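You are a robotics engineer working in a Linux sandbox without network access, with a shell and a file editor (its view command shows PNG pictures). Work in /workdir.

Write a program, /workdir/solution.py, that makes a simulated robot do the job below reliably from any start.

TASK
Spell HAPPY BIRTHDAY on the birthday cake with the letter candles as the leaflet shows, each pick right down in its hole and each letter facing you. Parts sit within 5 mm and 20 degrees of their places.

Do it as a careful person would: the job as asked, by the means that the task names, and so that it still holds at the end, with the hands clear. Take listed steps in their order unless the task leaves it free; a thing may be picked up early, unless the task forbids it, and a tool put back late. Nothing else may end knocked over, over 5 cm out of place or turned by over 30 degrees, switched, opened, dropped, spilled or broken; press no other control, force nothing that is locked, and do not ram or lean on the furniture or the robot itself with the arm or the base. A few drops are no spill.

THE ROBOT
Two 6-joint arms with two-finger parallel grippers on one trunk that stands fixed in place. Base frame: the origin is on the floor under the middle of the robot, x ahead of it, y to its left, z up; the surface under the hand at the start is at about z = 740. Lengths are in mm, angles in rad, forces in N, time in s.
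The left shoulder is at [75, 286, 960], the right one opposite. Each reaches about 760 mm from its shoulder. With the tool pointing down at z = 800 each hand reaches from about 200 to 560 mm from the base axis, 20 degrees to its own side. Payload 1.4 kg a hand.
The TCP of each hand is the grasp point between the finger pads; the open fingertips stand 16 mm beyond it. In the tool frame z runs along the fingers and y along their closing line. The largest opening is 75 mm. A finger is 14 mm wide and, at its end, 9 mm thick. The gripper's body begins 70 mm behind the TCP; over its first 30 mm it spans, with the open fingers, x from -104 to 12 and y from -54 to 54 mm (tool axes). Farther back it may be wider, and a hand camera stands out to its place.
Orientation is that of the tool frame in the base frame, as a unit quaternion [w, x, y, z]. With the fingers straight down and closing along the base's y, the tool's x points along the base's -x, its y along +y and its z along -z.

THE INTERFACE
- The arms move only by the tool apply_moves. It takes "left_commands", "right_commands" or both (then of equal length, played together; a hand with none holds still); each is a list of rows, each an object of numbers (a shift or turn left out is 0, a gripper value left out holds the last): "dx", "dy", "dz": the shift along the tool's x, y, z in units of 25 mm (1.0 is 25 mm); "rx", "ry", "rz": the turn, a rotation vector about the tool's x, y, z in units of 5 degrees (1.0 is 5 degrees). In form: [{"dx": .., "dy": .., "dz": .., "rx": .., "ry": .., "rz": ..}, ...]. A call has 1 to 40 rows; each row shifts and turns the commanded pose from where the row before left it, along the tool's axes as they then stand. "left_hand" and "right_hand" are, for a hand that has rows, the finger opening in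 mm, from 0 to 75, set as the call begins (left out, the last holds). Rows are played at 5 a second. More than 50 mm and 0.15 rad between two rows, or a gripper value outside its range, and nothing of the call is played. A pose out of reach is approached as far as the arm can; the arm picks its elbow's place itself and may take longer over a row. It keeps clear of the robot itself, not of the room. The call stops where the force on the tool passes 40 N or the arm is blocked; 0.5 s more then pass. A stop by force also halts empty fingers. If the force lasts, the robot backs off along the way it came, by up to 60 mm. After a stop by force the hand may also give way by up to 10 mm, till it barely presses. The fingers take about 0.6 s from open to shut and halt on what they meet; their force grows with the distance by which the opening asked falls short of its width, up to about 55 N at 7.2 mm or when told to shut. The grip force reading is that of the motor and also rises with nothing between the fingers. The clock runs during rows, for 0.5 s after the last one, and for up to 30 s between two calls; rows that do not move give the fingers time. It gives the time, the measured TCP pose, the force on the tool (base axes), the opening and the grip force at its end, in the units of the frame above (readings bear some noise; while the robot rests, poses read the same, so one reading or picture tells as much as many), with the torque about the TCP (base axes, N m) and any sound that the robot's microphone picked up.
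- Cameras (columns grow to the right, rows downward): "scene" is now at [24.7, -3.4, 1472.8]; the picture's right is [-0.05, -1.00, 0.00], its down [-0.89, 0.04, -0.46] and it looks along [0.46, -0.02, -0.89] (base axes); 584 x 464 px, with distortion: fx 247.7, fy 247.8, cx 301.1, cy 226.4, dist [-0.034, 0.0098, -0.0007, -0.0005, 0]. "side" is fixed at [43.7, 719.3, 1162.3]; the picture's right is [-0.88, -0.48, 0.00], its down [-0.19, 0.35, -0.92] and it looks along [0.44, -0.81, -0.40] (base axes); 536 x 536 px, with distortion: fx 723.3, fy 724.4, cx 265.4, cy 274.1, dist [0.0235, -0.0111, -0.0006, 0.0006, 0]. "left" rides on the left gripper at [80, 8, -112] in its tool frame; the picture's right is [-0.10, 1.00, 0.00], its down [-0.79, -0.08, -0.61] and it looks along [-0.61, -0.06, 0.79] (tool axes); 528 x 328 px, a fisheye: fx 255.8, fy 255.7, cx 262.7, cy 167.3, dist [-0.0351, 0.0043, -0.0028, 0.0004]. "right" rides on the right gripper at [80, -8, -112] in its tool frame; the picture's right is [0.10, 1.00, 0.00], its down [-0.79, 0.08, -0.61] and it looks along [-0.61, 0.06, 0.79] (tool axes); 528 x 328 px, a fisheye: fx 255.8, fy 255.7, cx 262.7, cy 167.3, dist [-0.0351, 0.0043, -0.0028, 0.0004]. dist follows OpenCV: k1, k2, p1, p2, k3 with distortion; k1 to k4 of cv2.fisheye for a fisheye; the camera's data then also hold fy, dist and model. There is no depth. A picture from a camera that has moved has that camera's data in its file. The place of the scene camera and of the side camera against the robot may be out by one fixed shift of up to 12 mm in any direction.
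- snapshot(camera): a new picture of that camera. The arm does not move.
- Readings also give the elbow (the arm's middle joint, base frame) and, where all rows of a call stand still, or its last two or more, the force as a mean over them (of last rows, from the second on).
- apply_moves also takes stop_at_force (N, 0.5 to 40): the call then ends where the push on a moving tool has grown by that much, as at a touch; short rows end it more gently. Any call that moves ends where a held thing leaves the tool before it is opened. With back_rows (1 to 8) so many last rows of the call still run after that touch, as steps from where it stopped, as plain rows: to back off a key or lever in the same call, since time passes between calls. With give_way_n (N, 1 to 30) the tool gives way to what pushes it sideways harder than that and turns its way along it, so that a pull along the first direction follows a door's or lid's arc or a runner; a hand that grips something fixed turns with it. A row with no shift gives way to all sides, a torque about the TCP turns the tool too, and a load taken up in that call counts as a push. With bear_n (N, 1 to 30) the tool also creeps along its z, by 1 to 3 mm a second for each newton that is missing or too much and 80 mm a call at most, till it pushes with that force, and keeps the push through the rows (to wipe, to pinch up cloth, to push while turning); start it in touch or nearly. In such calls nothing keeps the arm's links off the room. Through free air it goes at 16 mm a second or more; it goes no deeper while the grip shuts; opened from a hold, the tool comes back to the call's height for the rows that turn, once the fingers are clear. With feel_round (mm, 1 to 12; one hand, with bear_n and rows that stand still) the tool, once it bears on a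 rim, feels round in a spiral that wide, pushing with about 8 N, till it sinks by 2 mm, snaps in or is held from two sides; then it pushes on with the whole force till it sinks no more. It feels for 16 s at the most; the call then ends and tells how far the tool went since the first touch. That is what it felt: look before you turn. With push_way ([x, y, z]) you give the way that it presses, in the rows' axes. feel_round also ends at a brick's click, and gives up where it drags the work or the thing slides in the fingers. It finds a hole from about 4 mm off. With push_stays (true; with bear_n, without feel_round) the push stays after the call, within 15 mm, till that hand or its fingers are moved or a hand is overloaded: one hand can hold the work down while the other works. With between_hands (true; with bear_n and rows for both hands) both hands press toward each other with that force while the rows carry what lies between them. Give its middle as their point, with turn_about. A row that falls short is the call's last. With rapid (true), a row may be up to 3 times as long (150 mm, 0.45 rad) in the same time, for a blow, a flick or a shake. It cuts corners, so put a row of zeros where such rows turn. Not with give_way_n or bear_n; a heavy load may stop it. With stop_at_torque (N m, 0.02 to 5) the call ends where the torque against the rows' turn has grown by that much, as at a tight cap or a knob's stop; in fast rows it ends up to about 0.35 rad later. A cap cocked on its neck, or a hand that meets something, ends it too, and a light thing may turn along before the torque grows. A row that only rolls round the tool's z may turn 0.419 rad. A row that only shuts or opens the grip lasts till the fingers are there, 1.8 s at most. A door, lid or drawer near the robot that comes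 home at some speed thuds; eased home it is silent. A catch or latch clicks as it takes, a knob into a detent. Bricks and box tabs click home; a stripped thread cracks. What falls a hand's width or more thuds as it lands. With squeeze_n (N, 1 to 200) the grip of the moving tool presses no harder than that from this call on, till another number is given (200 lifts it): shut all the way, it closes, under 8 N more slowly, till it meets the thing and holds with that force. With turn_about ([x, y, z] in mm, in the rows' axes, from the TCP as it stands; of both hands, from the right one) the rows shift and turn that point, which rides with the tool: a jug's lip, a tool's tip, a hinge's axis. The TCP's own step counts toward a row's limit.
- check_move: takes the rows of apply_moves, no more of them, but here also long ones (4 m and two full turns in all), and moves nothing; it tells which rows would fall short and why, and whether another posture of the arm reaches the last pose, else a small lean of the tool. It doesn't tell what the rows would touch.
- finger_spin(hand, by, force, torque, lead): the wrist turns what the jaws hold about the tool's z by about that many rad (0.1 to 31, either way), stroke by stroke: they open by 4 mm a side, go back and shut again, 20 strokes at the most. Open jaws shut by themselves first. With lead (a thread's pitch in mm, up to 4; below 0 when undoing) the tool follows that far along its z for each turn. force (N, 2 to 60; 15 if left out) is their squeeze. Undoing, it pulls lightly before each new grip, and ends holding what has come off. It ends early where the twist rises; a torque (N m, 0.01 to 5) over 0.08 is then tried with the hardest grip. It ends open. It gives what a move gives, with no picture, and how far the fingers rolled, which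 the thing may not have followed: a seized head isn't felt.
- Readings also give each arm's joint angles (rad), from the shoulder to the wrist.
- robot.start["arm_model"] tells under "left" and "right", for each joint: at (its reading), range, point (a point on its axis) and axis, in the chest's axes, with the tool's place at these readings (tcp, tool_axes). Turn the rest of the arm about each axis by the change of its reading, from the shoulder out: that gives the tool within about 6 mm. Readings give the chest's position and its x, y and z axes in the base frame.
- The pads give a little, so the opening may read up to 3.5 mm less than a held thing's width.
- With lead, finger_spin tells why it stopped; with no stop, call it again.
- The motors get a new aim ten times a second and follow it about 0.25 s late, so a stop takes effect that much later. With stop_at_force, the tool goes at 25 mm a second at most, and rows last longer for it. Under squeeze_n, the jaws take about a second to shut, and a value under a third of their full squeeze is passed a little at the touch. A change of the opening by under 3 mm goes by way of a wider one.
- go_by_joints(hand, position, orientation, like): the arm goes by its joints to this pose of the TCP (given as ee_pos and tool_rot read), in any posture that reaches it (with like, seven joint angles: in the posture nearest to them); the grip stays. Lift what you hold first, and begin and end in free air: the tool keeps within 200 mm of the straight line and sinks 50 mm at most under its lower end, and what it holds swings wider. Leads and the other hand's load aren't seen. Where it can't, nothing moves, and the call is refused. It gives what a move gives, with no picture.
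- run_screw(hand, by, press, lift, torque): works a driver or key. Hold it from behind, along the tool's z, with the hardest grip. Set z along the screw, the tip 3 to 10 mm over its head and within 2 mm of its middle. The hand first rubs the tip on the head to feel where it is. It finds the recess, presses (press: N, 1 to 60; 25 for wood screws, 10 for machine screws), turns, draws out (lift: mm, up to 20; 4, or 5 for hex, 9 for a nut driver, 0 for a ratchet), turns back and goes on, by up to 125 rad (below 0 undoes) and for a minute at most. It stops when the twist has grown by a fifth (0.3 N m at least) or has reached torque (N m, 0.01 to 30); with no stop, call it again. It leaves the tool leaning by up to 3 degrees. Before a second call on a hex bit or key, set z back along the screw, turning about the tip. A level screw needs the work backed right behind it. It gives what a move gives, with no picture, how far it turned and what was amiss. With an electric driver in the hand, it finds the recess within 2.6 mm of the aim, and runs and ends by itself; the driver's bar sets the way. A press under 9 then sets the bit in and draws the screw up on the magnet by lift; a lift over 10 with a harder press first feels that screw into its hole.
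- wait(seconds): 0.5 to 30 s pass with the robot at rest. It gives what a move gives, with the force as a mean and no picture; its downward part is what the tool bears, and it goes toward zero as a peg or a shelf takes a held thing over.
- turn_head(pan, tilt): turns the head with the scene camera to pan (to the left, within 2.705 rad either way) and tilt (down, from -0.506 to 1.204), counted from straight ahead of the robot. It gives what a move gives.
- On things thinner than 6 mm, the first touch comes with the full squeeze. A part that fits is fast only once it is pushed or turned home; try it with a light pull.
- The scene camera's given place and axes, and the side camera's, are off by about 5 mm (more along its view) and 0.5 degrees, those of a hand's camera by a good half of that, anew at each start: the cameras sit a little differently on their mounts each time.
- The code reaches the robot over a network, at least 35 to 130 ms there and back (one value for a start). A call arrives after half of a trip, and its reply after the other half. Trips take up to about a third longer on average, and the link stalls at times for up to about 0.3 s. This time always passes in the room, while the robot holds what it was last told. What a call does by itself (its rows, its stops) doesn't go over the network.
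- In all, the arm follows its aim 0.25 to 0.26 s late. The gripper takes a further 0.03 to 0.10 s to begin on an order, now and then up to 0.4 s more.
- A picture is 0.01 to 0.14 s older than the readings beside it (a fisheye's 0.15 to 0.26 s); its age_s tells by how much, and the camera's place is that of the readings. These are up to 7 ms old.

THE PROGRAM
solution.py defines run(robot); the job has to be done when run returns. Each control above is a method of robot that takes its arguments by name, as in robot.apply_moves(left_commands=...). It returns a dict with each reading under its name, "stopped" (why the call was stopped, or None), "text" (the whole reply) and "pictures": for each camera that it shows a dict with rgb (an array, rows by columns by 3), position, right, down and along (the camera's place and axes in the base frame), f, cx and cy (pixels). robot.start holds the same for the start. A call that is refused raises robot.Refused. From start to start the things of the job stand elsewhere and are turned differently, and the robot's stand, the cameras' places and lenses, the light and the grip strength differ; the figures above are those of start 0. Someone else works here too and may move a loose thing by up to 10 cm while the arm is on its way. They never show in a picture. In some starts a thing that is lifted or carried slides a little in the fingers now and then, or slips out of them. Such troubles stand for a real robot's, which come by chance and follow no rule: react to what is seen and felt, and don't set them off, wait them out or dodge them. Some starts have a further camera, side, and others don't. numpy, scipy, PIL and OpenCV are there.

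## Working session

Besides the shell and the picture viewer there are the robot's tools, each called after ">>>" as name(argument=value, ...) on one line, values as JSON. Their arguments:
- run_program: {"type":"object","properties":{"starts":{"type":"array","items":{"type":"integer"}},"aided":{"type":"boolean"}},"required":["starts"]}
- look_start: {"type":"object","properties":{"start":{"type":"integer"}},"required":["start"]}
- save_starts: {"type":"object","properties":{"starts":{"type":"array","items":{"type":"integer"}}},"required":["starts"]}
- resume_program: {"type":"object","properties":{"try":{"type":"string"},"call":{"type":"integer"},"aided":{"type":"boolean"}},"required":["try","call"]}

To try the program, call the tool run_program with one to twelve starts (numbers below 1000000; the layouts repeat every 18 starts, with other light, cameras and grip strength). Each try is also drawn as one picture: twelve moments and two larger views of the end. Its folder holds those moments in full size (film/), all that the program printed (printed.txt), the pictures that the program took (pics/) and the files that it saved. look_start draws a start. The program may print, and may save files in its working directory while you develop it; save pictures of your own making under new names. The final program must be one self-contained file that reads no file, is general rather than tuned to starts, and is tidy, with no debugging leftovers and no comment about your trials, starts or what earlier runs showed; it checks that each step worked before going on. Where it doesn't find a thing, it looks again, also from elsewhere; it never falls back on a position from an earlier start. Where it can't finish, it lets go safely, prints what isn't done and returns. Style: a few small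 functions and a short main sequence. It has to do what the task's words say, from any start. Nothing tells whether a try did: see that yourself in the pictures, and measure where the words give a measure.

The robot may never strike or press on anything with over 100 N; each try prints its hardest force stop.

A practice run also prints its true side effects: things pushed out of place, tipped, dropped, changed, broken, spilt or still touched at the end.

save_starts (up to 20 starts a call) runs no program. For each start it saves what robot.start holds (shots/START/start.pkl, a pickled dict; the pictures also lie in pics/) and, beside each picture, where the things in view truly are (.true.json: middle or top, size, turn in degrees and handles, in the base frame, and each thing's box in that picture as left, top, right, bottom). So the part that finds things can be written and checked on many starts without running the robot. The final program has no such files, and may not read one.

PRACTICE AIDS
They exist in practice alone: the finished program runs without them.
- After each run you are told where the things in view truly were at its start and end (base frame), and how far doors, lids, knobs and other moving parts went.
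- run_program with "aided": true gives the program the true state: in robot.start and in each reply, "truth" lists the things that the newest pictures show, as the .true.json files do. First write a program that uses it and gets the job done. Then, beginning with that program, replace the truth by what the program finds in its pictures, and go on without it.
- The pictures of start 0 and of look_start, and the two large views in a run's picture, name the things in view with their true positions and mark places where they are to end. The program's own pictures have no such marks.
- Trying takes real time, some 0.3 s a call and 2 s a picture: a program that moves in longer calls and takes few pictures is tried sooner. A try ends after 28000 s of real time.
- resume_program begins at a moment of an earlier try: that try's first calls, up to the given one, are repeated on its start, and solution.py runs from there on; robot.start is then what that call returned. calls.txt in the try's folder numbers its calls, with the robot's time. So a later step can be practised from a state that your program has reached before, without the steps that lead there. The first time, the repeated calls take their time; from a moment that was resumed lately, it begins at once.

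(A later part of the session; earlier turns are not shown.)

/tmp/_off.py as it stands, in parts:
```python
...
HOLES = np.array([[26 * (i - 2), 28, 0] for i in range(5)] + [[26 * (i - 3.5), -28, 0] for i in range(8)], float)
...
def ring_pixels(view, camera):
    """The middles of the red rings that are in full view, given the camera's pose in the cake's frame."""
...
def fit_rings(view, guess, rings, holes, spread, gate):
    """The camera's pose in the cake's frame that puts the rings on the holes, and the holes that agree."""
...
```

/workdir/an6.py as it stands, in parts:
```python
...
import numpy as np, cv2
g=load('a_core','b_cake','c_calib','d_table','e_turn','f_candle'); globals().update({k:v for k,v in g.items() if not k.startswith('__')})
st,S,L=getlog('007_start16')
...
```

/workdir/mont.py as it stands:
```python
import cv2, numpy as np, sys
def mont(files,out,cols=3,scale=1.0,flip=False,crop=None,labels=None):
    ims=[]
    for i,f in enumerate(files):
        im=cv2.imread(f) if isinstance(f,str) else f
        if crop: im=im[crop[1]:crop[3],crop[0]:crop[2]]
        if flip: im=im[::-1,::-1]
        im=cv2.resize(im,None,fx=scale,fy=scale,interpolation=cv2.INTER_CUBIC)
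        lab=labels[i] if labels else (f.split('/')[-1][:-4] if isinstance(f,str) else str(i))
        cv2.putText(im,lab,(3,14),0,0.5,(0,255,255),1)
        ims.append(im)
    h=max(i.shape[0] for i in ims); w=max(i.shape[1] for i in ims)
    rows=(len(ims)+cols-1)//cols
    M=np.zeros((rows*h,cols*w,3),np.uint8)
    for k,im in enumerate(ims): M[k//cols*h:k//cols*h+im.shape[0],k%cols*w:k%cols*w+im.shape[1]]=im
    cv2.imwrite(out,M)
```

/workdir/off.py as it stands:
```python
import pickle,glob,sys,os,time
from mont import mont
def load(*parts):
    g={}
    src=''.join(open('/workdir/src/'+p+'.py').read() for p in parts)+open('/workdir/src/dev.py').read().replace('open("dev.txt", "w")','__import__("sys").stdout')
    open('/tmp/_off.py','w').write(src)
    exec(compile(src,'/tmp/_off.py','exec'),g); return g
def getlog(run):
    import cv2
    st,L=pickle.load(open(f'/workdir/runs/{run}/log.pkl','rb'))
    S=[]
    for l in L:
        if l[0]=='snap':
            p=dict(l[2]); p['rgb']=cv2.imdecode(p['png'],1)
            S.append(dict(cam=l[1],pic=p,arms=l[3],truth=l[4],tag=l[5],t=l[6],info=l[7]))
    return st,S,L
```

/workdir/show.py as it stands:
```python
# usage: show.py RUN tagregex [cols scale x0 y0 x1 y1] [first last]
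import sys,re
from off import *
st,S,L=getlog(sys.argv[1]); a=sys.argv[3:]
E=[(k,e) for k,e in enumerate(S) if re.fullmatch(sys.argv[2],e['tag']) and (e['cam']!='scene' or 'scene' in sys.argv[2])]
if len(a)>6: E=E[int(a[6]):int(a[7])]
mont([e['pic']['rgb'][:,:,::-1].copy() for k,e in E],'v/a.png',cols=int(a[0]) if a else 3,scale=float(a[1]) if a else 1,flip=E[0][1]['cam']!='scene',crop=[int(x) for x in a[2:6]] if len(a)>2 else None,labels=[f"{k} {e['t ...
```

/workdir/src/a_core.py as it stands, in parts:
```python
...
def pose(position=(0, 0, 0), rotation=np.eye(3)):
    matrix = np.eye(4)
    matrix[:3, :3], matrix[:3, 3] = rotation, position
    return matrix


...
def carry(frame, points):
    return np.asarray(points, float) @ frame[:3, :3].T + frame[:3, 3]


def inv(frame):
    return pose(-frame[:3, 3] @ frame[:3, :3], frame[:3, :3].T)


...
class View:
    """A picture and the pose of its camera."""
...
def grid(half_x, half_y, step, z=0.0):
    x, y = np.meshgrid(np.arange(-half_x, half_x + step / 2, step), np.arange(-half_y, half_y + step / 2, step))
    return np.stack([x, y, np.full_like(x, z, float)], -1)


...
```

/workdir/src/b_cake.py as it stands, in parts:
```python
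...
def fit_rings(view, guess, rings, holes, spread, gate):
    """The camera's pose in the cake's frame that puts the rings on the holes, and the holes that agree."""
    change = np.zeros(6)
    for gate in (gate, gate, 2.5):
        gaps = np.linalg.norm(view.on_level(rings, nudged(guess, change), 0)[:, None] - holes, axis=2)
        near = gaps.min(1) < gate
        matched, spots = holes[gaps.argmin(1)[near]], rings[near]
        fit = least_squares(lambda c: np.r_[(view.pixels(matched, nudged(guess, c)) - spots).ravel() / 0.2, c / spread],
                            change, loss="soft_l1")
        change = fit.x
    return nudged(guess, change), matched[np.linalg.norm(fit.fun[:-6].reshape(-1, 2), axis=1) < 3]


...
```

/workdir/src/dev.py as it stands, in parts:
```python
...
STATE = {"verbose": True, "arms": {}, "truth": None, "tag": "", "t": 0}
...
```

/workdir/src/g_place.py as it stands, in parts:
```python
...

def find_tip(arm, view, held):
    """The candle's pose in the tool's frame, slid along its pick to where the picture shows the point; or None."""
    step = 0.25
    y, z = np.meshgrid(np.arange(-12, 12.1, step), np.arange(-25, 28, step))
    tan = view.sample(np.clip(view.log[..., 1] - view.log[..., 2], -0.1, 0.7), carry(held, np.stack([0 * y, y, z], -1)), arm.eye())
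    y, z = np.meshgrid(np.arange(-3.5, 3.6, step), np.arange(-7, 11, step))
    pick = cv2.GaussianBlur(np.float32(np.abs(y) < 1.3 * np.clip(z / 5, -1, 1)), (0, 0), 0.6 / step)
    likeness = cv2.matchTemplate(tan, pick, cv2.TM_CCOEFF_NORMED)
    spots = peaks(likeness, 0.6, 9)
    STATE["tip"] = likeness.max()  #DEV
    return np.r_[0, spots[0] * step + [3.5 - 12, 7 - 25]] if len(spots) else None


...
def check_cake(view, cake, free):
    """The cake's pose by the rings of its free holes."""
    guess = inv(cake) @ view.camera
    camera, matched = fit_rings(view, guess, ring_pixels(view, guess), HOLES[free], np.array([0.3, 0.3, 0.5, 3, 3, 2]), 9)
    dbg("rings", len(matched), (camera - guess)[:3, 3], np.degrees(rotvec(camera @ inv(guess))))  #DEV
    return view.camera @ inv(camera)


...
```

```bash
cd /workdir && grep -v '^    [lr] ' runs/010_start16/dev.txt | cut -c1-170 | head -130; grep -n 'stop\|reach\|sound\|thud' runs/010_start16/dev.txt | cut -c1-300 | head
```

```text
calibration [ -6.9 -15.    0.3  -1.1] rms [0.4 0.3 0.8 0.2 0.5 0.6] tips [ 0.6 -0.3  0.1  0.4  0.1  0.4 -0.2 -0.1] (7, array([ 1.4,  0.1,  0.6, -1.4,  0.3,  2.4]), array(
calibration [ -6.9 -15.    0.3  -1.1] rms [0.4 0.3 0.8 0.2 0.5 0.6] tips [ 0.6 -0.3  0.1  0.4  0.1  0.4 -0.2 -0.1] (7, array([ 1.4,  0.1,  0.6, -1.4,  0.3,  2.4]), array(
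cake [391.2 -62.5] -84 goal [390.   0.] room 188.24805449173476 527.2480544917348 [(array([392.8, 300.4]), -87), (array([ 407.5, -362.6]), -96)] gap 37.62878942737143
stroke 1 -5.874666262437046 ([120, -40, 0], [1, 0, 0]) 10 {1: array([ 1.6, 12.8, -0. ]), -1: array([-1.8, -2.9, -0. ])}
cake [394.1   9.5] -91 goal [390.   0.] room 188.05735813416692 527.0573581341669 [(array([392.8, 300.4]), -87), (array([ 408.9, -360.5]), -93)] gap 46.13159307001001
===== 0 H
standing [0.78] (array([413.5, 351.7, 748.2]), -94, ([408.0, 361.0, 779.0], -88.0, 2))
grip 0 20
fit above [409.8 351.7 750.9] -94 0.62
fit at [408.1 349.9 748. ] -94 0.65
rings 11 [ 1.6 -0.7 -0.1] [ 0.1 -0.4  0.1]
tip [ 0.  -0.5 -4.8] 0.98
rings 11 [-0.7  0.5  1.1] [ 0.  -0.   0.1]
tip [0.  0.  0.2] 0.97
hover [-0.5  0.7  5.9]
down 1 [-0.5  0.8  1.2]
down -6 [-0.1  1.2 -6.4]
down -13 [  0.4   0.5 -12.4]
push [  0.3   0.3 -19.7] ([425.0, 74.0, 811.0], -89.0, 1)
push [  0.4   0.3 -24.1] ([425.0, 74.0, 807.0], -89.0, 1)
push [  0.7   0.7 -24.1] ([425.0, 74.0, 807.0], -89.0, 1)
push [  0.8   0.7 -24.5] ([425.0, 74.0, 807.0], -89.0, 1)
placed ([425.0, 74.0, 807.0], -89.0, 2)
===== 1 A
standing [0.75] (array([345.6, 248.1, 748.4]), -83, ([341.0, 255.0, 779.0], -88.0, 2))
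grip 0 20
fit above [344.5 248.3 749.7] -86 0.66
fit at [342.3 246.3 748.9] -88 0.62
rings 9 [ 0.3  0.3 -0.3] [ 0.   0.  -0.1]
tip [ 0.  -0.4 -3.6] 0.97
rings 9 [-0.3 -0.3 -0.2] [-0.  -0.1  0.1]
tip [ 0.   0.  -0.3] 0.97
hover [-0.7 -0.1  6.8]
down 1 [-0.2  0.7  1.8]
down -6 [-0.3  0.4 -5.1]
down -13 [  0.1   0.5 -11.2]
push [  0.2   0.6 -19. ] ([425.0, 48.0, 811.0], -89.0, 1)
push [  0.2   0.5 -22.4] ([425.0, 47.0, 807.0], -89.0, 1)
push [ -0.1   0.1 -22.9] ([425.0, 47.0, 807.0], -89.0, 1)
push [  0.2   0.1 -23.3] ([425.0, 47.0, 807.0], -88.0, 1)
placed ([425.0, 48.0, 807.0], -89.0, 2)
===== 2 P
standing [0.61] (array([414.5, 300.3, 748.3]), -92, ([410.0, 310.0, 779.0], -88.0, 2))
grip 0 20
fit above [411.  301.3 750.4] -93 0.6
fit at [410.9 300.8 748.4] -94 0.74
rings 9 [-0.2 -0.4 -1.2] [ 0.   0.2 -0.1]
tip [ 0.   0.1 -2.4] 0.99
rings 8 [-1.2 -0.1  0.7] [-0.   0.   0.2]
tip [ 0.  -0.   0.1] 0.97
hover [0.3 0.4 6.9]
down 1 [0.7 0.2 0.3]
down -6 [-0.9 -0.4 -7.1]
down -13 [ -1.   -0.6 -14.6]
push [ -1.3  -1.  -21.6] ([425.0, 21.0, 808.0], -89.0, 1)
push [ -0.7  -0.3 -22.2] ([425.0, 21.0, 807.0], -89.0, 1)
push [ -0.8  -0.4 -22.7] ([425.0, 21.0, 807.0], -89.0, 1)
push [ -0.5  -0.1 -22.9] ([425.0, 21.0, 807.0], -89.0, 1)
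placed ([425.0, 21.0, 807.0], -89.0, 2)
===== 3 P
standing [0.89] (array([ 433.5, -308.4,  749.6]), -98, ([443.0, -296.0, 779.0], -94.0, 2))
grip 0 20
fit above [ 431.5 -309.5  751.6] -96 0.75
fit at [ 431.2 -307.4  750.8] -95 0.66
rings 8 [ 0.6  0.5 -1.8] [-0.1 -0.  -0.2]
tip [ 0.  -0.1 -6. ] 0.98
rings 9 [-0.1  0.2  0.7] [-0.1  0.   0. ]
tip [0.  0.  0.3] 0.97
hover [0.4 0.5 7.5]
down 1 [0.2 0.8 1.5]
down -6 [ 0.4  0.4 -6. ]
down -13 [  0.7   0.2 -13.3]
push [  0.9  -0.1 -20.5] ([425.0, -5.0, 809.0], -89.0, 2)
push [  0.8   0.  -22.9] ([425.0, -5.0, 807.0], -89.0, 2)
push [  0.2   0.7 -23.2] ([425.0, -5.0, 807.0], -89.0, 2)
push [  0.3  -0.1 -24.1] ([425.0, -5.0, 807.0], -89.0, 2)
placed ([425.0, -5.0, 807.0], -89.0, 3)
===== 4 Y
standing [0.8] (array([343.5, 299.3, 749.3]), -89, ([340.0, 307.0, 779.0], -88.0, 2))
grip 0 20
fit above [340.7 300.7 752.4] -90 0.65
fit at [340.1 300.  750. ] -91 0.68
rings 4 [-0.4 -0.7  0.3] [-0. -0. -0.]
tip [ 0.  -0.3 -4.3] 0.97
rings 4 [-0.9  0.3 -0. ] [0.  0.  0.1]
tip [ 0.  -0.  -0.1] 0.97
hover [-0.2 -0.6  7.3]
down 1 [0.5 1.6 2. ]
down -6 [-0.3  0.1 -5.9]
down -13 [ -0.4  -0.  -12.4]
push [ -0.3  -0.  -19.5] ([426.0, -33.0, 809.0], -90.0, 1)
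push [ -0.3  -0.1 -21.7] ([426.0, -33.0, 807.0], -90.0, 1)
push [ -0.1   0.2 -21.5] ([426.0, -33.0, 807.0], -90.0, 1)
push [  0.    0.2 -21.8] ([426.0, -33.0, 807.0], -90.0, 1)
placed ([425.0, -32.0, 807.0], -90.0, 1)
===== 5 B
standing [0.75] (array([417.4, 248.3, 746.8]), -79, ([413.0, 258.0, 779.0], -88.0, 2))
grip 0 20
fit above [416.7 248.  747.3] -80 0.73
fit at [415.1 247.1 747.7] -82 0.73
rings 6 [ 2.6 -0.1  0.4] [-0.  -0.1 -0. ]
tip [ 0.  -0.5 -3.8] 0.97
rings 3 [0.1 0.3 1.6] [-0.  -0.1  0.3]
tip [0.  0.  0.1] 0.96
hover [ 0.2 -0.1  6.6]
down 1 [1.2 1.8 4.1]
down -6 [-0.2 -0.7 -3.4]
down -13 [ -0.7  -1.6 -10.8]
push [  0.1  -0.4 -16.8] ([367.0, 113.0, 813.0], -90.0, 1)
push [  0.2  -0.3 -22.6] ([367.0, 113.0, 807.0], -90.0, 1)
push [  0.3  -0.2 -23.2] ([367.0, 113.0, 807.0], -90.0, 1)
push [  0.2  -0.6 -23.7] ([367.0, 113.0, 807.0], -89.0, 1)
placed ([366.0, 113.0, 807.0], -89.0, 1)
===== 6 I
standing [0.85] (array([ 354.4, -432.7,  750.4]), -95, ([364.0, -421.0, 779.0], -94.0, 2))
grip 0 20
fit above [ 348.1 -433.9  757.4] -94 0.67
fit at [ 347.5 -434.4  754.7] -93 0.82
rings 3 [ 1.2 -0.8 -3.3] [ 0.  -0.2 -0.3]
tip [ 0.   0.1 -4.5] 0.98
rings 3 [-0.3  0.5 -0.1] [ 0.  0. -0.]
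tip [0.  0.  0.3] 0.98
hover [-1.6 -0.7  7.8]
down 1 [-0.9 -1.2  3. ]
down -6 [-1.3 -0.7  2.8]
down -13 [-1.  -0.9  1. ]
hover [ 0.5 -0.4  6.7]
down 1 [-1.4  1.2  2. ]
down -6 [-1.5  1.3  1.3]
down -13 [-1.8  1.4  1.2]
```

View /workdir/runs/010_start16/film.png

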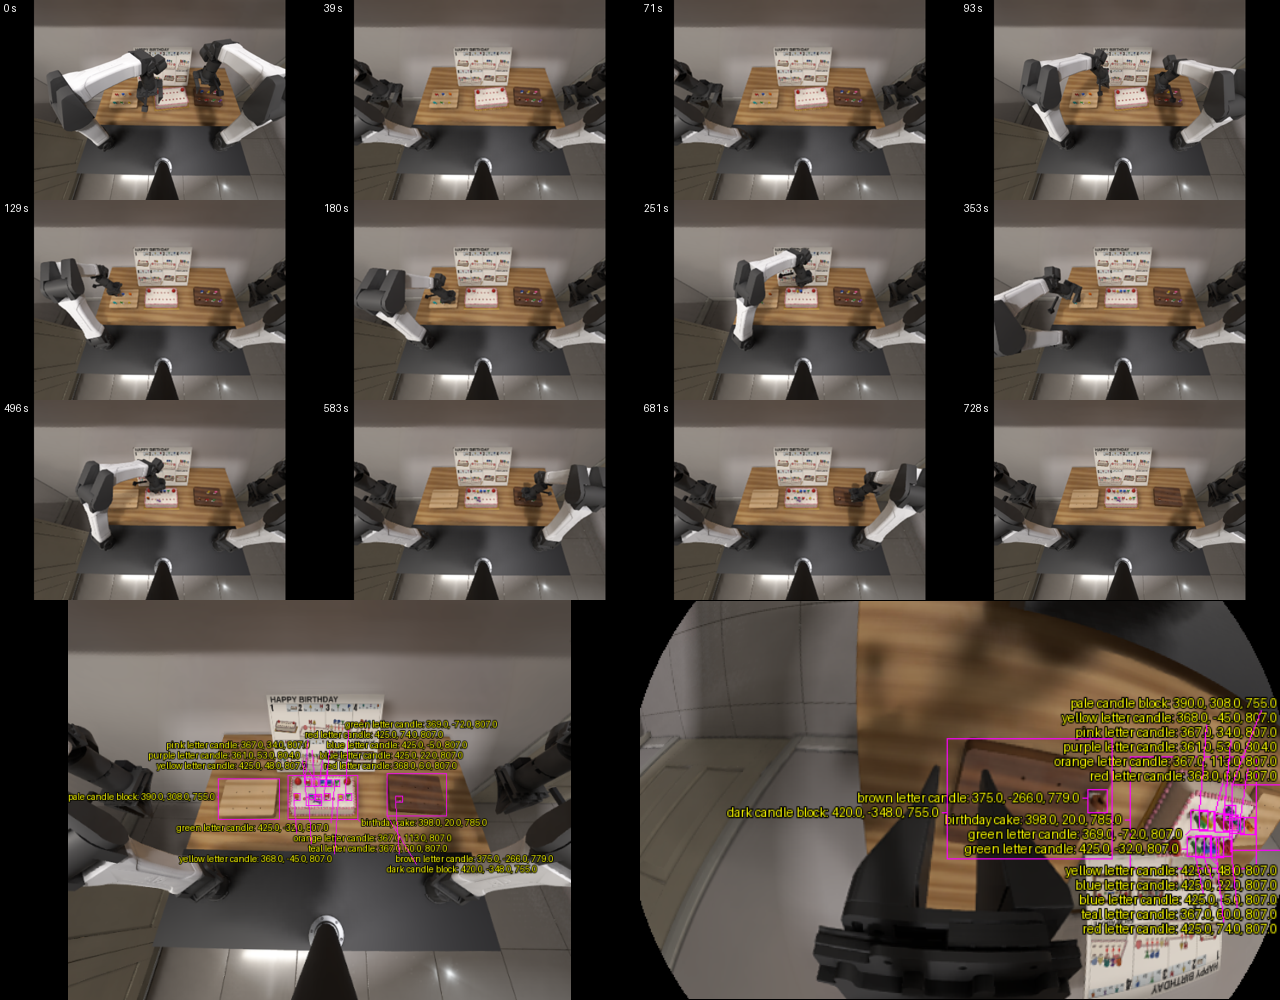

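```bash
cd /workdir && grep -v '^    [lr] ' runs/010_start16/dev.txt | cut -c1-170 | sed -n '131,300p' | grep -v '^push\|^down -6'; sed -n '/===== 6/,/===== 7/p' runs/010_start16/dev.txt | cut -c1-150 | sed -n '1,42p'
cat > show2.py <<'E'
# usage: show2.py RUN tagregex letterregex [cols scale x0 y0 x1 y1] [first last]
import sys,re
from off import *
st,S,L=getlog(sys.argv[1]); a=sys.argv[4:]
E=[(k,e) for k,e in enumerate(S) if re.fullmatch(sys.argv[2],e['tag']) and re.fullmatch(sys.argv[3],e['info'].get('letter','')) and e['cam']!='scene']
if len(a)>6: E=E[int(a[6]):int(a[7])]
mont([e['pic']['rgb'][:,:,::-1].copy() for k,e in E],'v/a.png',cols=int(a[0]) if a else 3,scale=float(a[1]) if a else 1,flip=True,crop=[int(x) for x in a[2:6]] if len(a)>2 else None,labels=[f"{k} {e['tag']} {e['info'].get('letter','')}" for k,e in E])
E
python show2.py 010_start16 'above|at|station|aisle|miss|up' I 4 1.5 150 20 380 220
```

```text
hover [ 0.6 -0.2  4.9]
down 1 [-1.9  0.6  1.4]
down -13 [-2.3  1.3 -0.4]
placed ([361.0, 53.0, 804.0], 156.0, 90)
===== 7 R
standing [0.87] (array([343.5, 351.9, 748.3]), -90, ([339.0, 359.0, 779.0], -88.0, 2))
grip 0 20
fit above [340.1 352.2 751.8] -91 0.72
fit at [339.2 351.5 748.8] -92 0.76
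rings 4 [-0.7 -1.6  0.5] [-0.1 -0.  -0.1]
tip [ 0.  -0.1 -2.6] 0.97
rings 3 [-0.4  1.1  0.9] [ 0.  -0.1  0.1]
tip [0.  0.  0.1] 0.95
hover [-0.9  0.7  6.8]
down 1 [0.7 1.4 3.4]
down -13 [  0.9  -0.1 -10.1]
placed ([367.0, 60.0, 807.0], -89.0, 2)
===== 8 T
standing [0.84] (array([ 427. , -412.6,  749.8]), -97, ([436.0, -400.0, 779.0], -94.0, 2))
grip 0 20
fit above [ 421.8 -413.9  753.6] -96 0.75
fit at [ 420.9 -412.8  751.3] -95 0.77
rings 3 [-1.4  0.2 -1.6] [ 0.  -0.   0.1]
tip [ 0.  -0.1 -4.3] 0.98
rings 3 [0.4 0.4 0.2] [ 0.   0.  -0.1]
tip [ 0.  -0.   0.3] 0.98
hover [-0.2 -0.1  7.4]
down 1 [ 0.4 -0.6  2.8]
down -13 [ 1.2 -0.5 -9.7]
placed ([367.0, 34.0, 807.0], -89.0, 3)
===== 9 H
standing [0.85] (array([ 362.1, -328.9,  749.3]), -96, ([371.0, -319.0, 779.0], -94.0, 1))
grip 0 20
fit above [ 358.4 -331.6  753.8] -94 0.69
fit at [ 357.7 -330.2  751.6] -93 0.71
rings 3 [-1.1 -0.7 -0.3] [-0.   0.   0.1]
tip [ 0.   0.1 -2.9] 0.98
rings 3 [-0.2  0.6  0.4] [ 0.  0. -0.]
tip [ 0.  -0.  -0.2] 0.98
hover [-0.2 -0.4  7.1]
down 1 [-1.2  0.7  3.7]
down -13 [-2.8  1.8  0.1]
hover [-0.6  0.6  8.6]
down 1 [-0.8  0.9  3.2]
down -13 [  0.9  -0.5 -12. ]
placed ([368.0, 6.0, 807.0], -89.0, 3)
===== 10 D
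standing [0.49] None
===== 11 A
standing [0.81] (array([ 429.9, -359.5,  748.9]), -89, ([439.0, -348.0, 779.0], -94.0, 2))
grip 0 20
fit above [ 426.2 -360.6  751.8] -88 0.76
fit at [ 424.3 -360.1  751.8] -88 0.74
rings 2 [-0.3 -0.4  0.2] [-0.   0.  -0.1]
tip [ 0.   0.1 -7.5] 0.99
rings 2 [ 0.1  0.6 -0.1] [ 0.  -0.   0.1]
tip [ 0.  -0.   0.2] 0.98
hover [-0.9  0.4  6.5]
down 1 [-2.5  2.4  3.4]
down -13 [  1.2  -0.3 -11. ]
placed ([368.0, -45.0, 807.0], -89.0, 3)
===== 12 Y
standing [0.85] (array([ 358.9, -379.6,  749.9]), -92, ([368.0, -370.0, 779.0], -94.0, 2))
grip 0 20
fit above [ 353.6 -382.6  755.9] -91 0.71
fit at [ 352.5 -381.9  753.6] -91 0.75
rings 1 [-0.4 -0.7  0.1] [-0.  0.  0.]
tip [ 0.   0.2 -5.4] 0.98
rings 1 [-0.   1.  -0.1] [ 0.  -0.  -0.1]
tip [ 0.  -0.   0.7] 0.97
hover [0.4 0.1 6.5]
down 1 [-0.7  1.   3.8]
down -13 [-1.7  0.9  1.9]
hover [0.4 0.2 7.3]
down 1 [0.  0.8 2.7]
down -13 [  1.1   0.3 -11.8]
placed ([369.0, -72.0, 807.0], -90.0, 2)
===== 6 I
    r 399.4 [ 344.2 -376.   885.8] err [-1.4 -1.5 -0.3] [ 0.   0.3 -0.3] F [ 0.5 -0.7 -0.1] w 75.2 0.1 
standing [0.85] (array([ 354.4, -432.7,  750.4]), -95, ([364.0, -421.0, 779.0], -94.0, 2))
grip 0 20
    r 403.4 [ 352.4 -432.   852.6] err [-1.4 -1.5  0.6] [-0.2 -0.1 -0. ] F [1.3 0.5 2.5] w 26.8 0.1 
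fit above [ 348.1 -433.9  757.4] -94 0.67
    r 405.9 [ 346.4 -433.   806. ] err [-2.   0.3  1.6] [-0.2  0.2  0. ] F [-2.5  0.6  1.8] w 25.7 0.0 
    r 406.9 [ 346.3 -433.   804.5] err [-3.1  0.6  1.3] [-0.3  0.6  0.1] F [-1.2  1.   0.4] w 25.7 0.1 
    r 408.0 [ 348.8 -434.6  804. ] err [-2.  -0.2  1.3] [-0.3  0.2  0.1] F [-0.3  0.6  0.9] w 25.7 0.0 
fit at [ 347.5 -434.4  754.7] -93 0.82
    r 409.4 [ 348.6 -434.8  803.1] err [-0.3  0.3  2.3] [-0.3 -0.2 -0. ] F [ 0.7 -0.6  1.7] w 25.7 0.1 
    r 412.2 [ 347.8 -433.7  801.7] err [-2.   0.5  0.6] [-0.   0.3  0.3] F [-1.4  1.6  0.5] w 6.9 42.4 
    r 413.9 [ 347.6 -433.9  829.1] err [-2.8  0.3 -2.2] [0.3 0.7 0.2] F [ 1.3  1.1 -2.2] w 6.9 42.2 
    r 415.3 [ 347.6 -433.9  899.2] err [-2.3  0.3 -1.1] [0.3 0.7 0.2] F [ 0.5 -0.6 -1.3] w 6.9 42.7 
    r 421.6 [393.1  64.9 897.7] err [-1.1 -1.5  2.6] [ 0.  -0.1  0.2] F [7.1 5.2 2.8] w 6.9 42.1 
rings 3 [ 1.2 -0.8 -3.3] [ 0.  -0.2 -0.3]
tip [ 0.   0.1 -4.5] 0.98
    r 423.7 [385.   79.3 866.9] err [-1.2 -1.8  3.8] [ 0.2 -0.  -0.2] F [-1.2 -1.6  0.7] w 6.9 41.9 
rings 3 [-0.3  0.5 -0.1] [ 0.  0. -0.]
tip [0.  0.  0.3] 0.98
    r 425.4 [365.   79.2 855.6] err [-1.5 -1.6 -2.3] [-0.1  0.5 -0.1] F [1.7 1.4 0.2] w 6.9 42.1 
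    r 426.4 [363.6  80.8 855.7] err [-1.8 -2.  -3.9] [-0.3  0.5  0. ] F [ 0.3 -0.5 -0.6] w 6.9 41.8 
    r 427.5 [364.4  81.5 858.8] err [-2.7 -1.6 -2.7] [-0.3  0.4  0.1] F [ 1.4  1.6 -0.5] w 6.9 42.2 
    r 428.5 [364.6  81.8 859.1] err [-3.  -1.3 -1.7] [-0.4  0.3  0.2] F [-0.7 -1.1 -0.7] w 6.9 42.3 
    r 429.6 [364.3  82.7 858.5] err [-2.7 -0.7 -1.5] [-0.2  0.3  0.2] F [1.9 1.7 0.7] w 6.9 41.9 
hover [-1.6 -0.7  7.8]
    r 430.8 [363.9  82.1 853.7] err [-2.7 -0.4  1.6] [-0.1  0.2  0.2] F [2.  2.3 1.8] w 6.9 42.3 
down 1 [-0.9 -1.2  3. ]
    r 432.0 [364.3  82.3 853.5] err [-3.3 -0.1  8. ] [0.  0.3 0.1] F [3.7 3.7 6. ] w 6.9 42.6 
down -6 [-1.3 -0.7  2.8]
    r 433.3 [364.1  82.  851.7] err [-3.5  0.  14.4] [0.2 0.2 0.2] F [3.1 3.  8.7] w 6.9 42.5 
down -13 [-1.  -0.9  1. ]
    r 434.9 [361.4  79.2 856.3] err [-2.7 -1.8 -2.5] [-0.2  0.4  0.1] F [-0.6 -1.  -0.4] w 6.9 42.8 
    r 435.9 [365.   80.8 860.1] err [-2.  -1.3 -0.8] [-0.2  0.3 -0. ] F [ 0.1 -0.3 -0.2] w 6.9 42.5 
    r 437.0 [364.9  80.9 860.1] err [-2.  -1.   0.5] [-0.2  0.1 -0.1] F [-1.2 -1.4 -0.7] w 6.9 41.7 
    r 438.0 [364.9  80.9 860.1] err [-2.  -0.8  1.6] [-0.1  0.  -0.2] F [-1.1 -0.9  0.8] w 6.9 42.4 
    r 439.1 [364.9  79.8 858.4] err [-2.4 -1.1  1.3] [0.2 0.2 0.2] F [-1.9 -0.9  0.1] w 6.9 42.5 
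hover [ 0.5 -0.4  6.7]
    r 440.3 [366.4  81.5 853.7] err [-1.7 -0.1  4.1] [0.3 0.1 0.2] F [ 0.  -0.1  1. ] w 6.9 42.6 
down 1 [-1.4  1.2  2. ]
    r 441.6 [366.4  81.6 853. ] err [-0.8  1.3  9.8] [ 0.4 -0.   0.2] F [2.5 2.5 5.8] w 6.9 42.5 
down -6 [-1.5  1.3  1.3]
```

View /workdir/v/a.png

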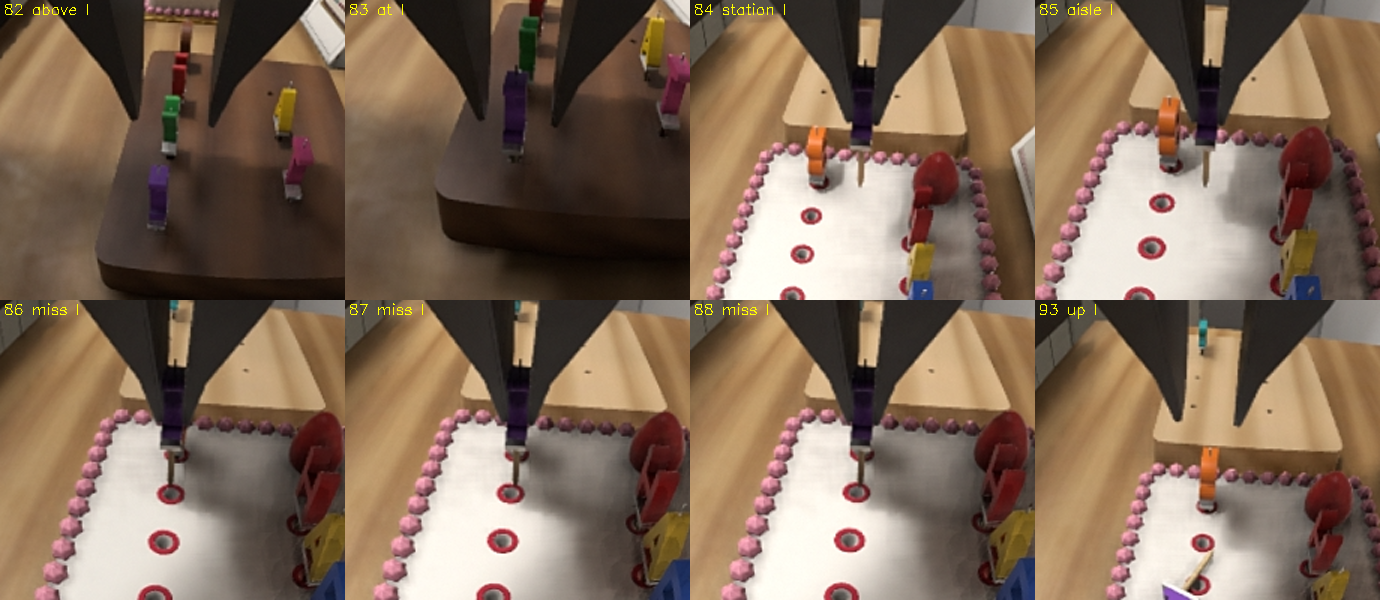

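```bash
cd /workdir && cat > an7.py <<'E'
from off import *
import numpy as np, cv2
g=load('a_core','b_cake','c_calib','d_table','e_turn','f_candle','g_place'); globals().update({k:v for k,v in g.items() if not k.startswith('__')})
st,S,L=getlog('010_start16')
np.set_printoptions(precision=2)
for k in (84,85,86,87,88):
    e=S[k]; v=View(e['pic']); a=e['arms']['right']; i=e['info']
    mount=inv(pose(st['right_ee_pos'],Rotation.from_quat(np.roll(st['right_tool_rot'],-1)).as_matrix()))@View(st['pictures']['right']).camera
    print(k,e['tag'],'creep',(v.camera-a['read']@mount)[:3,3],e['pic'].get('age_s'))
    v.camera=a['tool']@a['eye']
    c=check_cake(v,i['cake'],np.arange(6,13))
    print('  tip by model',(inv(i['cake'])@a['tool']@i['held'])[:3,3]-HOLES[6],'with rings',(inv(c)@a['tool']@i['held'])[:3,3]-HOLES[6])
    class A: eye=lambda s:a['eye']
    print('  find_tip',find_tip(A(),v,i['held']),STATE['tip'])
import matplotlib; matplotlib.use('Agg'); import matplotlib.pyplot as plt
fig,ax=plt.subplots(2,6,figsize=(16,6))
for r,h in enumerate(('left','right')):
    M=[l[3] for l in L if l[0]=='move' and l[1]==h]
    aim=np.array([m['aim'] for m in M]); q=np.array([m['joints'] for m in M])
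    for j in range(6):
        d=np.degrees(np.diff(q[:,j])); ax[r,j].plot(np.clip(d,-3,3),np.degrees(aim-q)[1:,j],'.',ms=3); ax[r,j].set_ylim(-1.2,1.2); ax[r,j].grid(); ax[r,j].set_title(f'{h} {j}')
plt.tight_layout(); plt.savefig('v/a.png',dpi=90)
E
python an7.py
```

```text
84 station creep [-1.24 -1.38 -0.9 ] 0.202
rings 3 [ 1.22 -0.8  -3.31] [ 0.   -0.22 -0.31]
  tip by model [12.33 27.63 52.88] with rings [13.97 27.44 49.14]
  find_tip [ 0.    0.14 -4.54] 0.97869617
85 aisle creep [-1.22 -0.97 -0.04] 0.196
rings 3 [-0.28  0.51 -0.08] [ 0.01  0.01 -0.01]
  tip by model [ 1.9  19.47 16.13] with rings [ 1.6  20.03 16.06]
  find_tip [0.   0.01 0.31] 0.98144794
86 miss creep [-1.3  -1.22  0.47] 0.211
rings 3 [-0.25  0.24  1.63] [ 0.    0.08 -0.05]
  tip by model [-1.05 -0.88  1.03] with rings [-1.48 -0.55  2.81]
  find_tip [0.   0.02 0.64] 0.8754232
87 miss creep [-1.21 -0.9   0.03] 0.206
rings 3 [-0.22  0.34  0.67] [ 0.    0.06 -0.03]
  tip by model [-1.77  1.37  1.2 ] with rings [-2.11  1.78  1.97]
  find_tip [0.   0.02 0.57] 0.8639305
88 miss creep [-1.27 -0.86 -0.16] 0.208
rings 3 [-0.27  0.04  0.98] [-0.    0.06  0.01]
  tip by model [-2.34  1.3  -0.42] with rings [-2.73  1.31  0.67]
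  find_tip [ 0.   -0.03  0.77] 0.87813336Traceback (most recent call last):
  File "/workdir/an7.py", line 15, in <module>
    import matplotlib; matplotlib.use('Agg'); import matplotlib.pyplot as plt
    ^^^^^^^^^^^^^^^^^
ModuleNotFoundError: No module named 'matplotlib'
```

```bash
cd /workdir && cat > an8.py <<'E'
from off import *
import numpy as np, cv2, sys
st,S,L=getlog(sys.argv[1])
np.set_printoptions(precision=2,suppress=True,linewidth=200)
W=260;im=np.full((2*W,6*W,3),255,np.uint8)
for r,h in enumerate(('left','right')):
    M=[l[3] for l in L if l[0]=='move' and l[1]==h]
    aim=np.array([m['aim'] for m in M]); q=np.array([m['joints'] for m in M]); z=np.array([m['tool'][2,3] for m in M]); told=np.array([m['read'] for m in M])
    free=(z>853)[1:]
    for j in range(6):
        d=np.degrees(np.diff(aim[:,j])); e=np.degrees(aim-q)[1:,j]
        cv2.line(im,(j*W,r*W+W//2),(j*W+W,r*W+W//2),(200,200,200)); cv2.line(im,(j*W+W//2,r*W),(j*W+W//2,r*W+W),(200,200,200)); cv2.rectangle(im,(j*W,r*W),(j*W+W,r*W+W),(0,0,0))
        for a,b in zip(d[free],e[free]): cv2.circle(im,(int(j*W+W/2+np.clip(a,-4,4)*30),int(r*W+W/2-np.clip(b,-1.2,1.2)*100)),2,(200,0,0),-1)
        print(h,j,[ (round(np.median(e[free&s]),2),round(np.std(e[free&s]),2)) for s in (d>1,d<-1)])
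cv2.imwrite('v/a.png',im)
E
python an8.py 010_start16
```

```text
left 0 [(np.float64(0.03), np.float64(0.11)), (np.float64(-0.22), np.float64(0.18))]
left 1 [(np.float64(0.26), np.float64(0.21)), (np.float64(-0.46), np.float64(0.22))]
left 2 [(np.float64(0.45), np.float64(0.31)), (np.float64(0.2), np.float64(0.41))]
left 3 [(np.float64(-0.14), np.float64(0.36)), (np.float64(-0.37), np.float64(0.38))]
left 4 [(np.float64(0.21), np.float64(0.17)), (np.float64(-0.11), np.float64(0.12))]
left 5 [(np.float64(0.19), np.float64(0.2)), (np.float64(-0.2), np.float64(0.09))]
right 0 [(np.float64(0.06), np.float64(0.16)), (np.float64(-0.11), np.float64(0.17))]
right 1 [(np.float64(0.55), np.float64(0.24)), (np.float64(-0.04), np.float64(0.26))]
right 2 [(np.float64(-0.02), np.float64(0.45)), (np.float64(-0.45), np.float64(0.32))]
right 3 [(np.float64(-0.02), np.float64(0.34)), (np.float64(-0.3), np.float64(0.4))]
right 4 [(np.float64(0.06), np.float64(0.13)), (np.float64(-0.16), np.float64(0.13))]
right 5 [(np.float64(0.18), np.float64(0.22)), (np.float64(-0.02), np.float64(0.18))]
```

View /workdir/v/a.png

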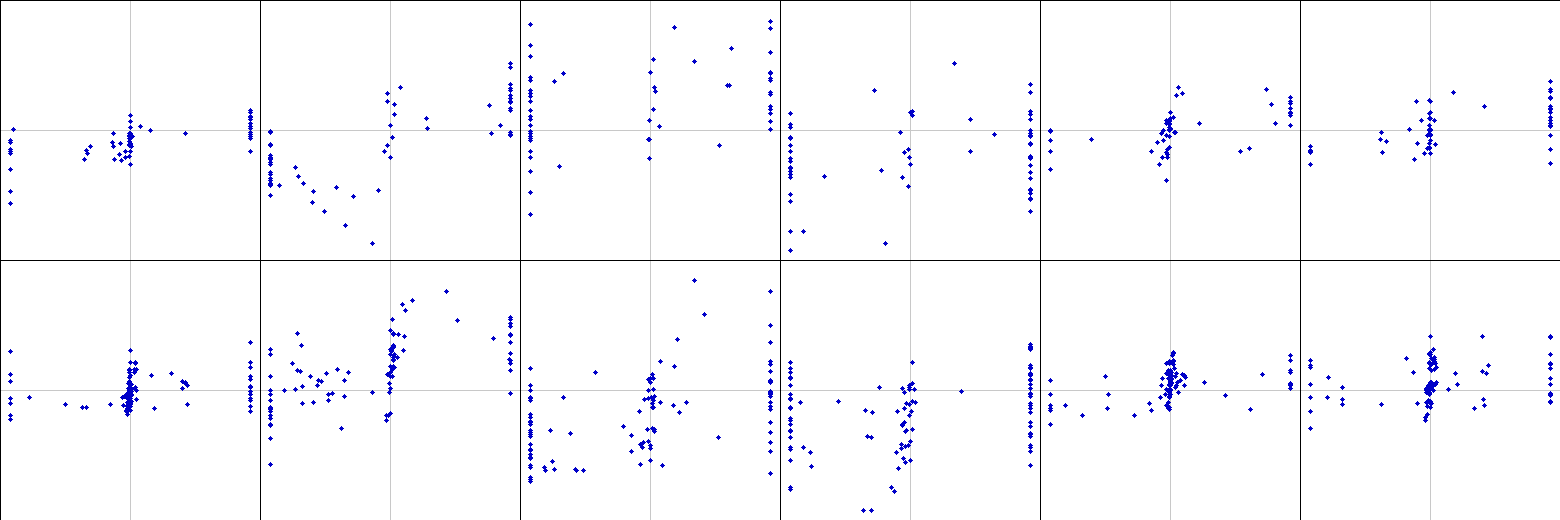

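```bash
cd /workdir && cat > an9.py <<'E'
from off import *
import numpy as np, cv2
g=load('a_core','b_cake','c_calib','d_table','e_turn','f_candle','g_place'); globals().update({k:v for k,v in g.items() if not k.startswith('__')})
g['dbg']=lambda *a:None
st,S,L=getlog('010_start16')
np.set_printoptions(precision=1)
holes=iter([0,1,2,3,4,5,6,7,8,9,11,12])
for k,e in enumerate(S):
    if e['tag']=='station': first=e['info']['held']; hole=next(holes); n=0
    if e['tag']=='push':
        n+=1
        if n==2 and hole!=6:
            a=e['arms'][e['cam']]; i=e['info']; v=View(e['pic']); v.camera=a['tool']@a['eye']; c=i['cake']
            guess=inv(c)@v.camera
            cam,m=fit_rings(v,guess,ring_pixels(v,guess),HOLES[hole+1:],np.array([0.3,0.3,0.5,4,4,4]),9) if hole<12 else (guess,[])
            tool=cam@inv(a['eye']); true=carry(inv(tool),HOLES[hole]-[0,0,22])
            s=1 if e['cam']=='left' else -1
            print(hole,i['letter'],e['cam'],len(m),'true tip in first-held frame',carry(inv(first),true)*[s,s,1],'in final-held',carry(inv(i['held']),true)*[s,s,1])
E
python an9.py; python show2.py 010_start16 'at' '.' 6 2.2 200 70 320 200
```

```text
0 H left 6 true tip in first-held frame [-2.8 -0.5 -1. ] in final-held [-0.5 -0.2  1. ]
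1 A left 7 true tip in first-held frame [-0.8 -0.5 -2.2] in final-held [ 1.1 -0.2 -0.5]
2 P left 7 true tip in first-held frame [ 0.3 -0.4 -2.4] in final-held [ 1.4 -0.5 -1.4]
3 P right 7 true tip in first-held frame [-2.4 -0.  -2.6] in final-held [ 0.5  0.1 -0. ]
4 Y left 5 true tip in first-held frame [-0.8 -0.4 -3.4] in final-held [ 1.4 -0.3 -1.5]Traceback (most recent call last):
  File "/workdir/an9.py", line 15, in <module>
    cam,m=fit_rings(v,guess,ring_pixels(v,guess),HOLES[hole+1:],np.array([0.3,0.3,0.5,4,4,4]),9) if hole<12 else (guess,[])
          ~~~~~~~~~^^^^^^^^^^^^^^^^^^^^^^^^^^^^^^^^^^^^^^^^^^^^^^^^^^^^^^^^^^^^^^^^^^^^^^^^^^^^^
  File "/tmp/_off.py", line 370, in fit_rings
    gaps = np.linalg.norm(view.on_level(rings, nudged(guess, change), 0)[:, None] - holes, axis=2)
                          ~~~~~~~~~~~~~^^^^^^^^^^^^^^^^^^^^^^^^^^^^^^^^^
  File "/tmp/_off.py", line 276, in on_level
    rays = self.rays(pixels, camera)
  File "/tmp/_off.py", line 272, in rays
    rays = np.c_[undistort(flat, np.eye(3), self.dist).reshape(-1, 2), np.ones(len(flat))]
                 ^^^^^^^^^^^^^^^^^^^^^^^^^^^^^^^^^^^^^^^^^^^^^
AttributeError: 'NoneType' object has no attribute 'reshape'
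```

View /workdir/v/a.png

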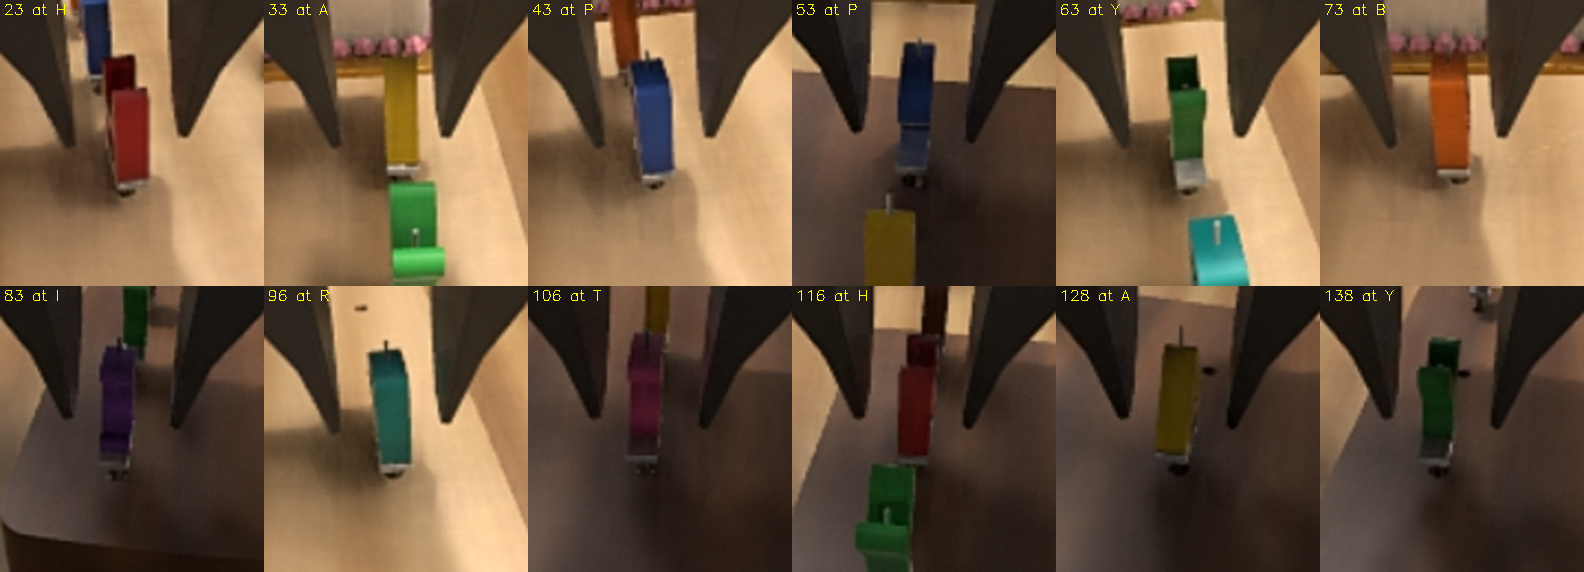

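```bash
cd /workdir && python - <<'E'
p='src/b_cake.py'; s=open(p).read()
s=s.replace('''    change = np.zeros(6)
    for gate in (gate, gate, 2.5):''','''    change = np.zeros(6)
    if not len(rings) or not len(holes):
        return guess, holes[:0]
    for gate in (gate, gate, 2.5):''')
open(p,'w').write(s)
E
python an9.py; python show.py 010_start16 survey 3 2 130 60 400 260 9 13
```

```text
0 H left 6 true tip in first-held frame [-2.8 -0.5 -1. ] in final-held [-0.5 -0.2  1. ]
1 A left 7 true tip in first-held frame [-0.8 -0.5 -2.2] in final-held [ 1.1 -0.2 -0.5]
2 P left 7 true tip in first-held frame [ 0.3 -0.4 -2.4] in final-held [ 1.4 -0.5 -1.4]
3 P right 7 true tip in first-held frame [-2.4 -0.  -2.6] in final-held [ 0.5  0.1 -0. ]
4 Y left 5 true tip in first-held frame [-0.8 -0.4 -3.4] in final-held [ 1.4 -0.3 -1.5]
5 B left 0 true tip in first-held frame [-2. -0. -1.] in final-held [-0.2  0.3  0.6]
7 R left 0 true tip in first-held frame [-2.3  0.2  0.2] in final-held [-1.1  0.2  1.3]
8 T right 2 true tip in first-held frame [-0.2  0.4 -3. ] in final-held [ 1.7  0.4 -1.3]
9 H right 2 true tip in first-held frame [-0.1  0.4 -6.6] in final-held [ 1.3  0.6 -5.1]
11 A right 1 true tip in first-held frame [-2.3 -0.3 -3.6] in final-held [ 1.4  0.1 -0.4]
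12 Y right 0 true tip in first-held frame [ 0.8 -0.  -4.4] in final-held [ 1.4  0.2 -0.5]
```

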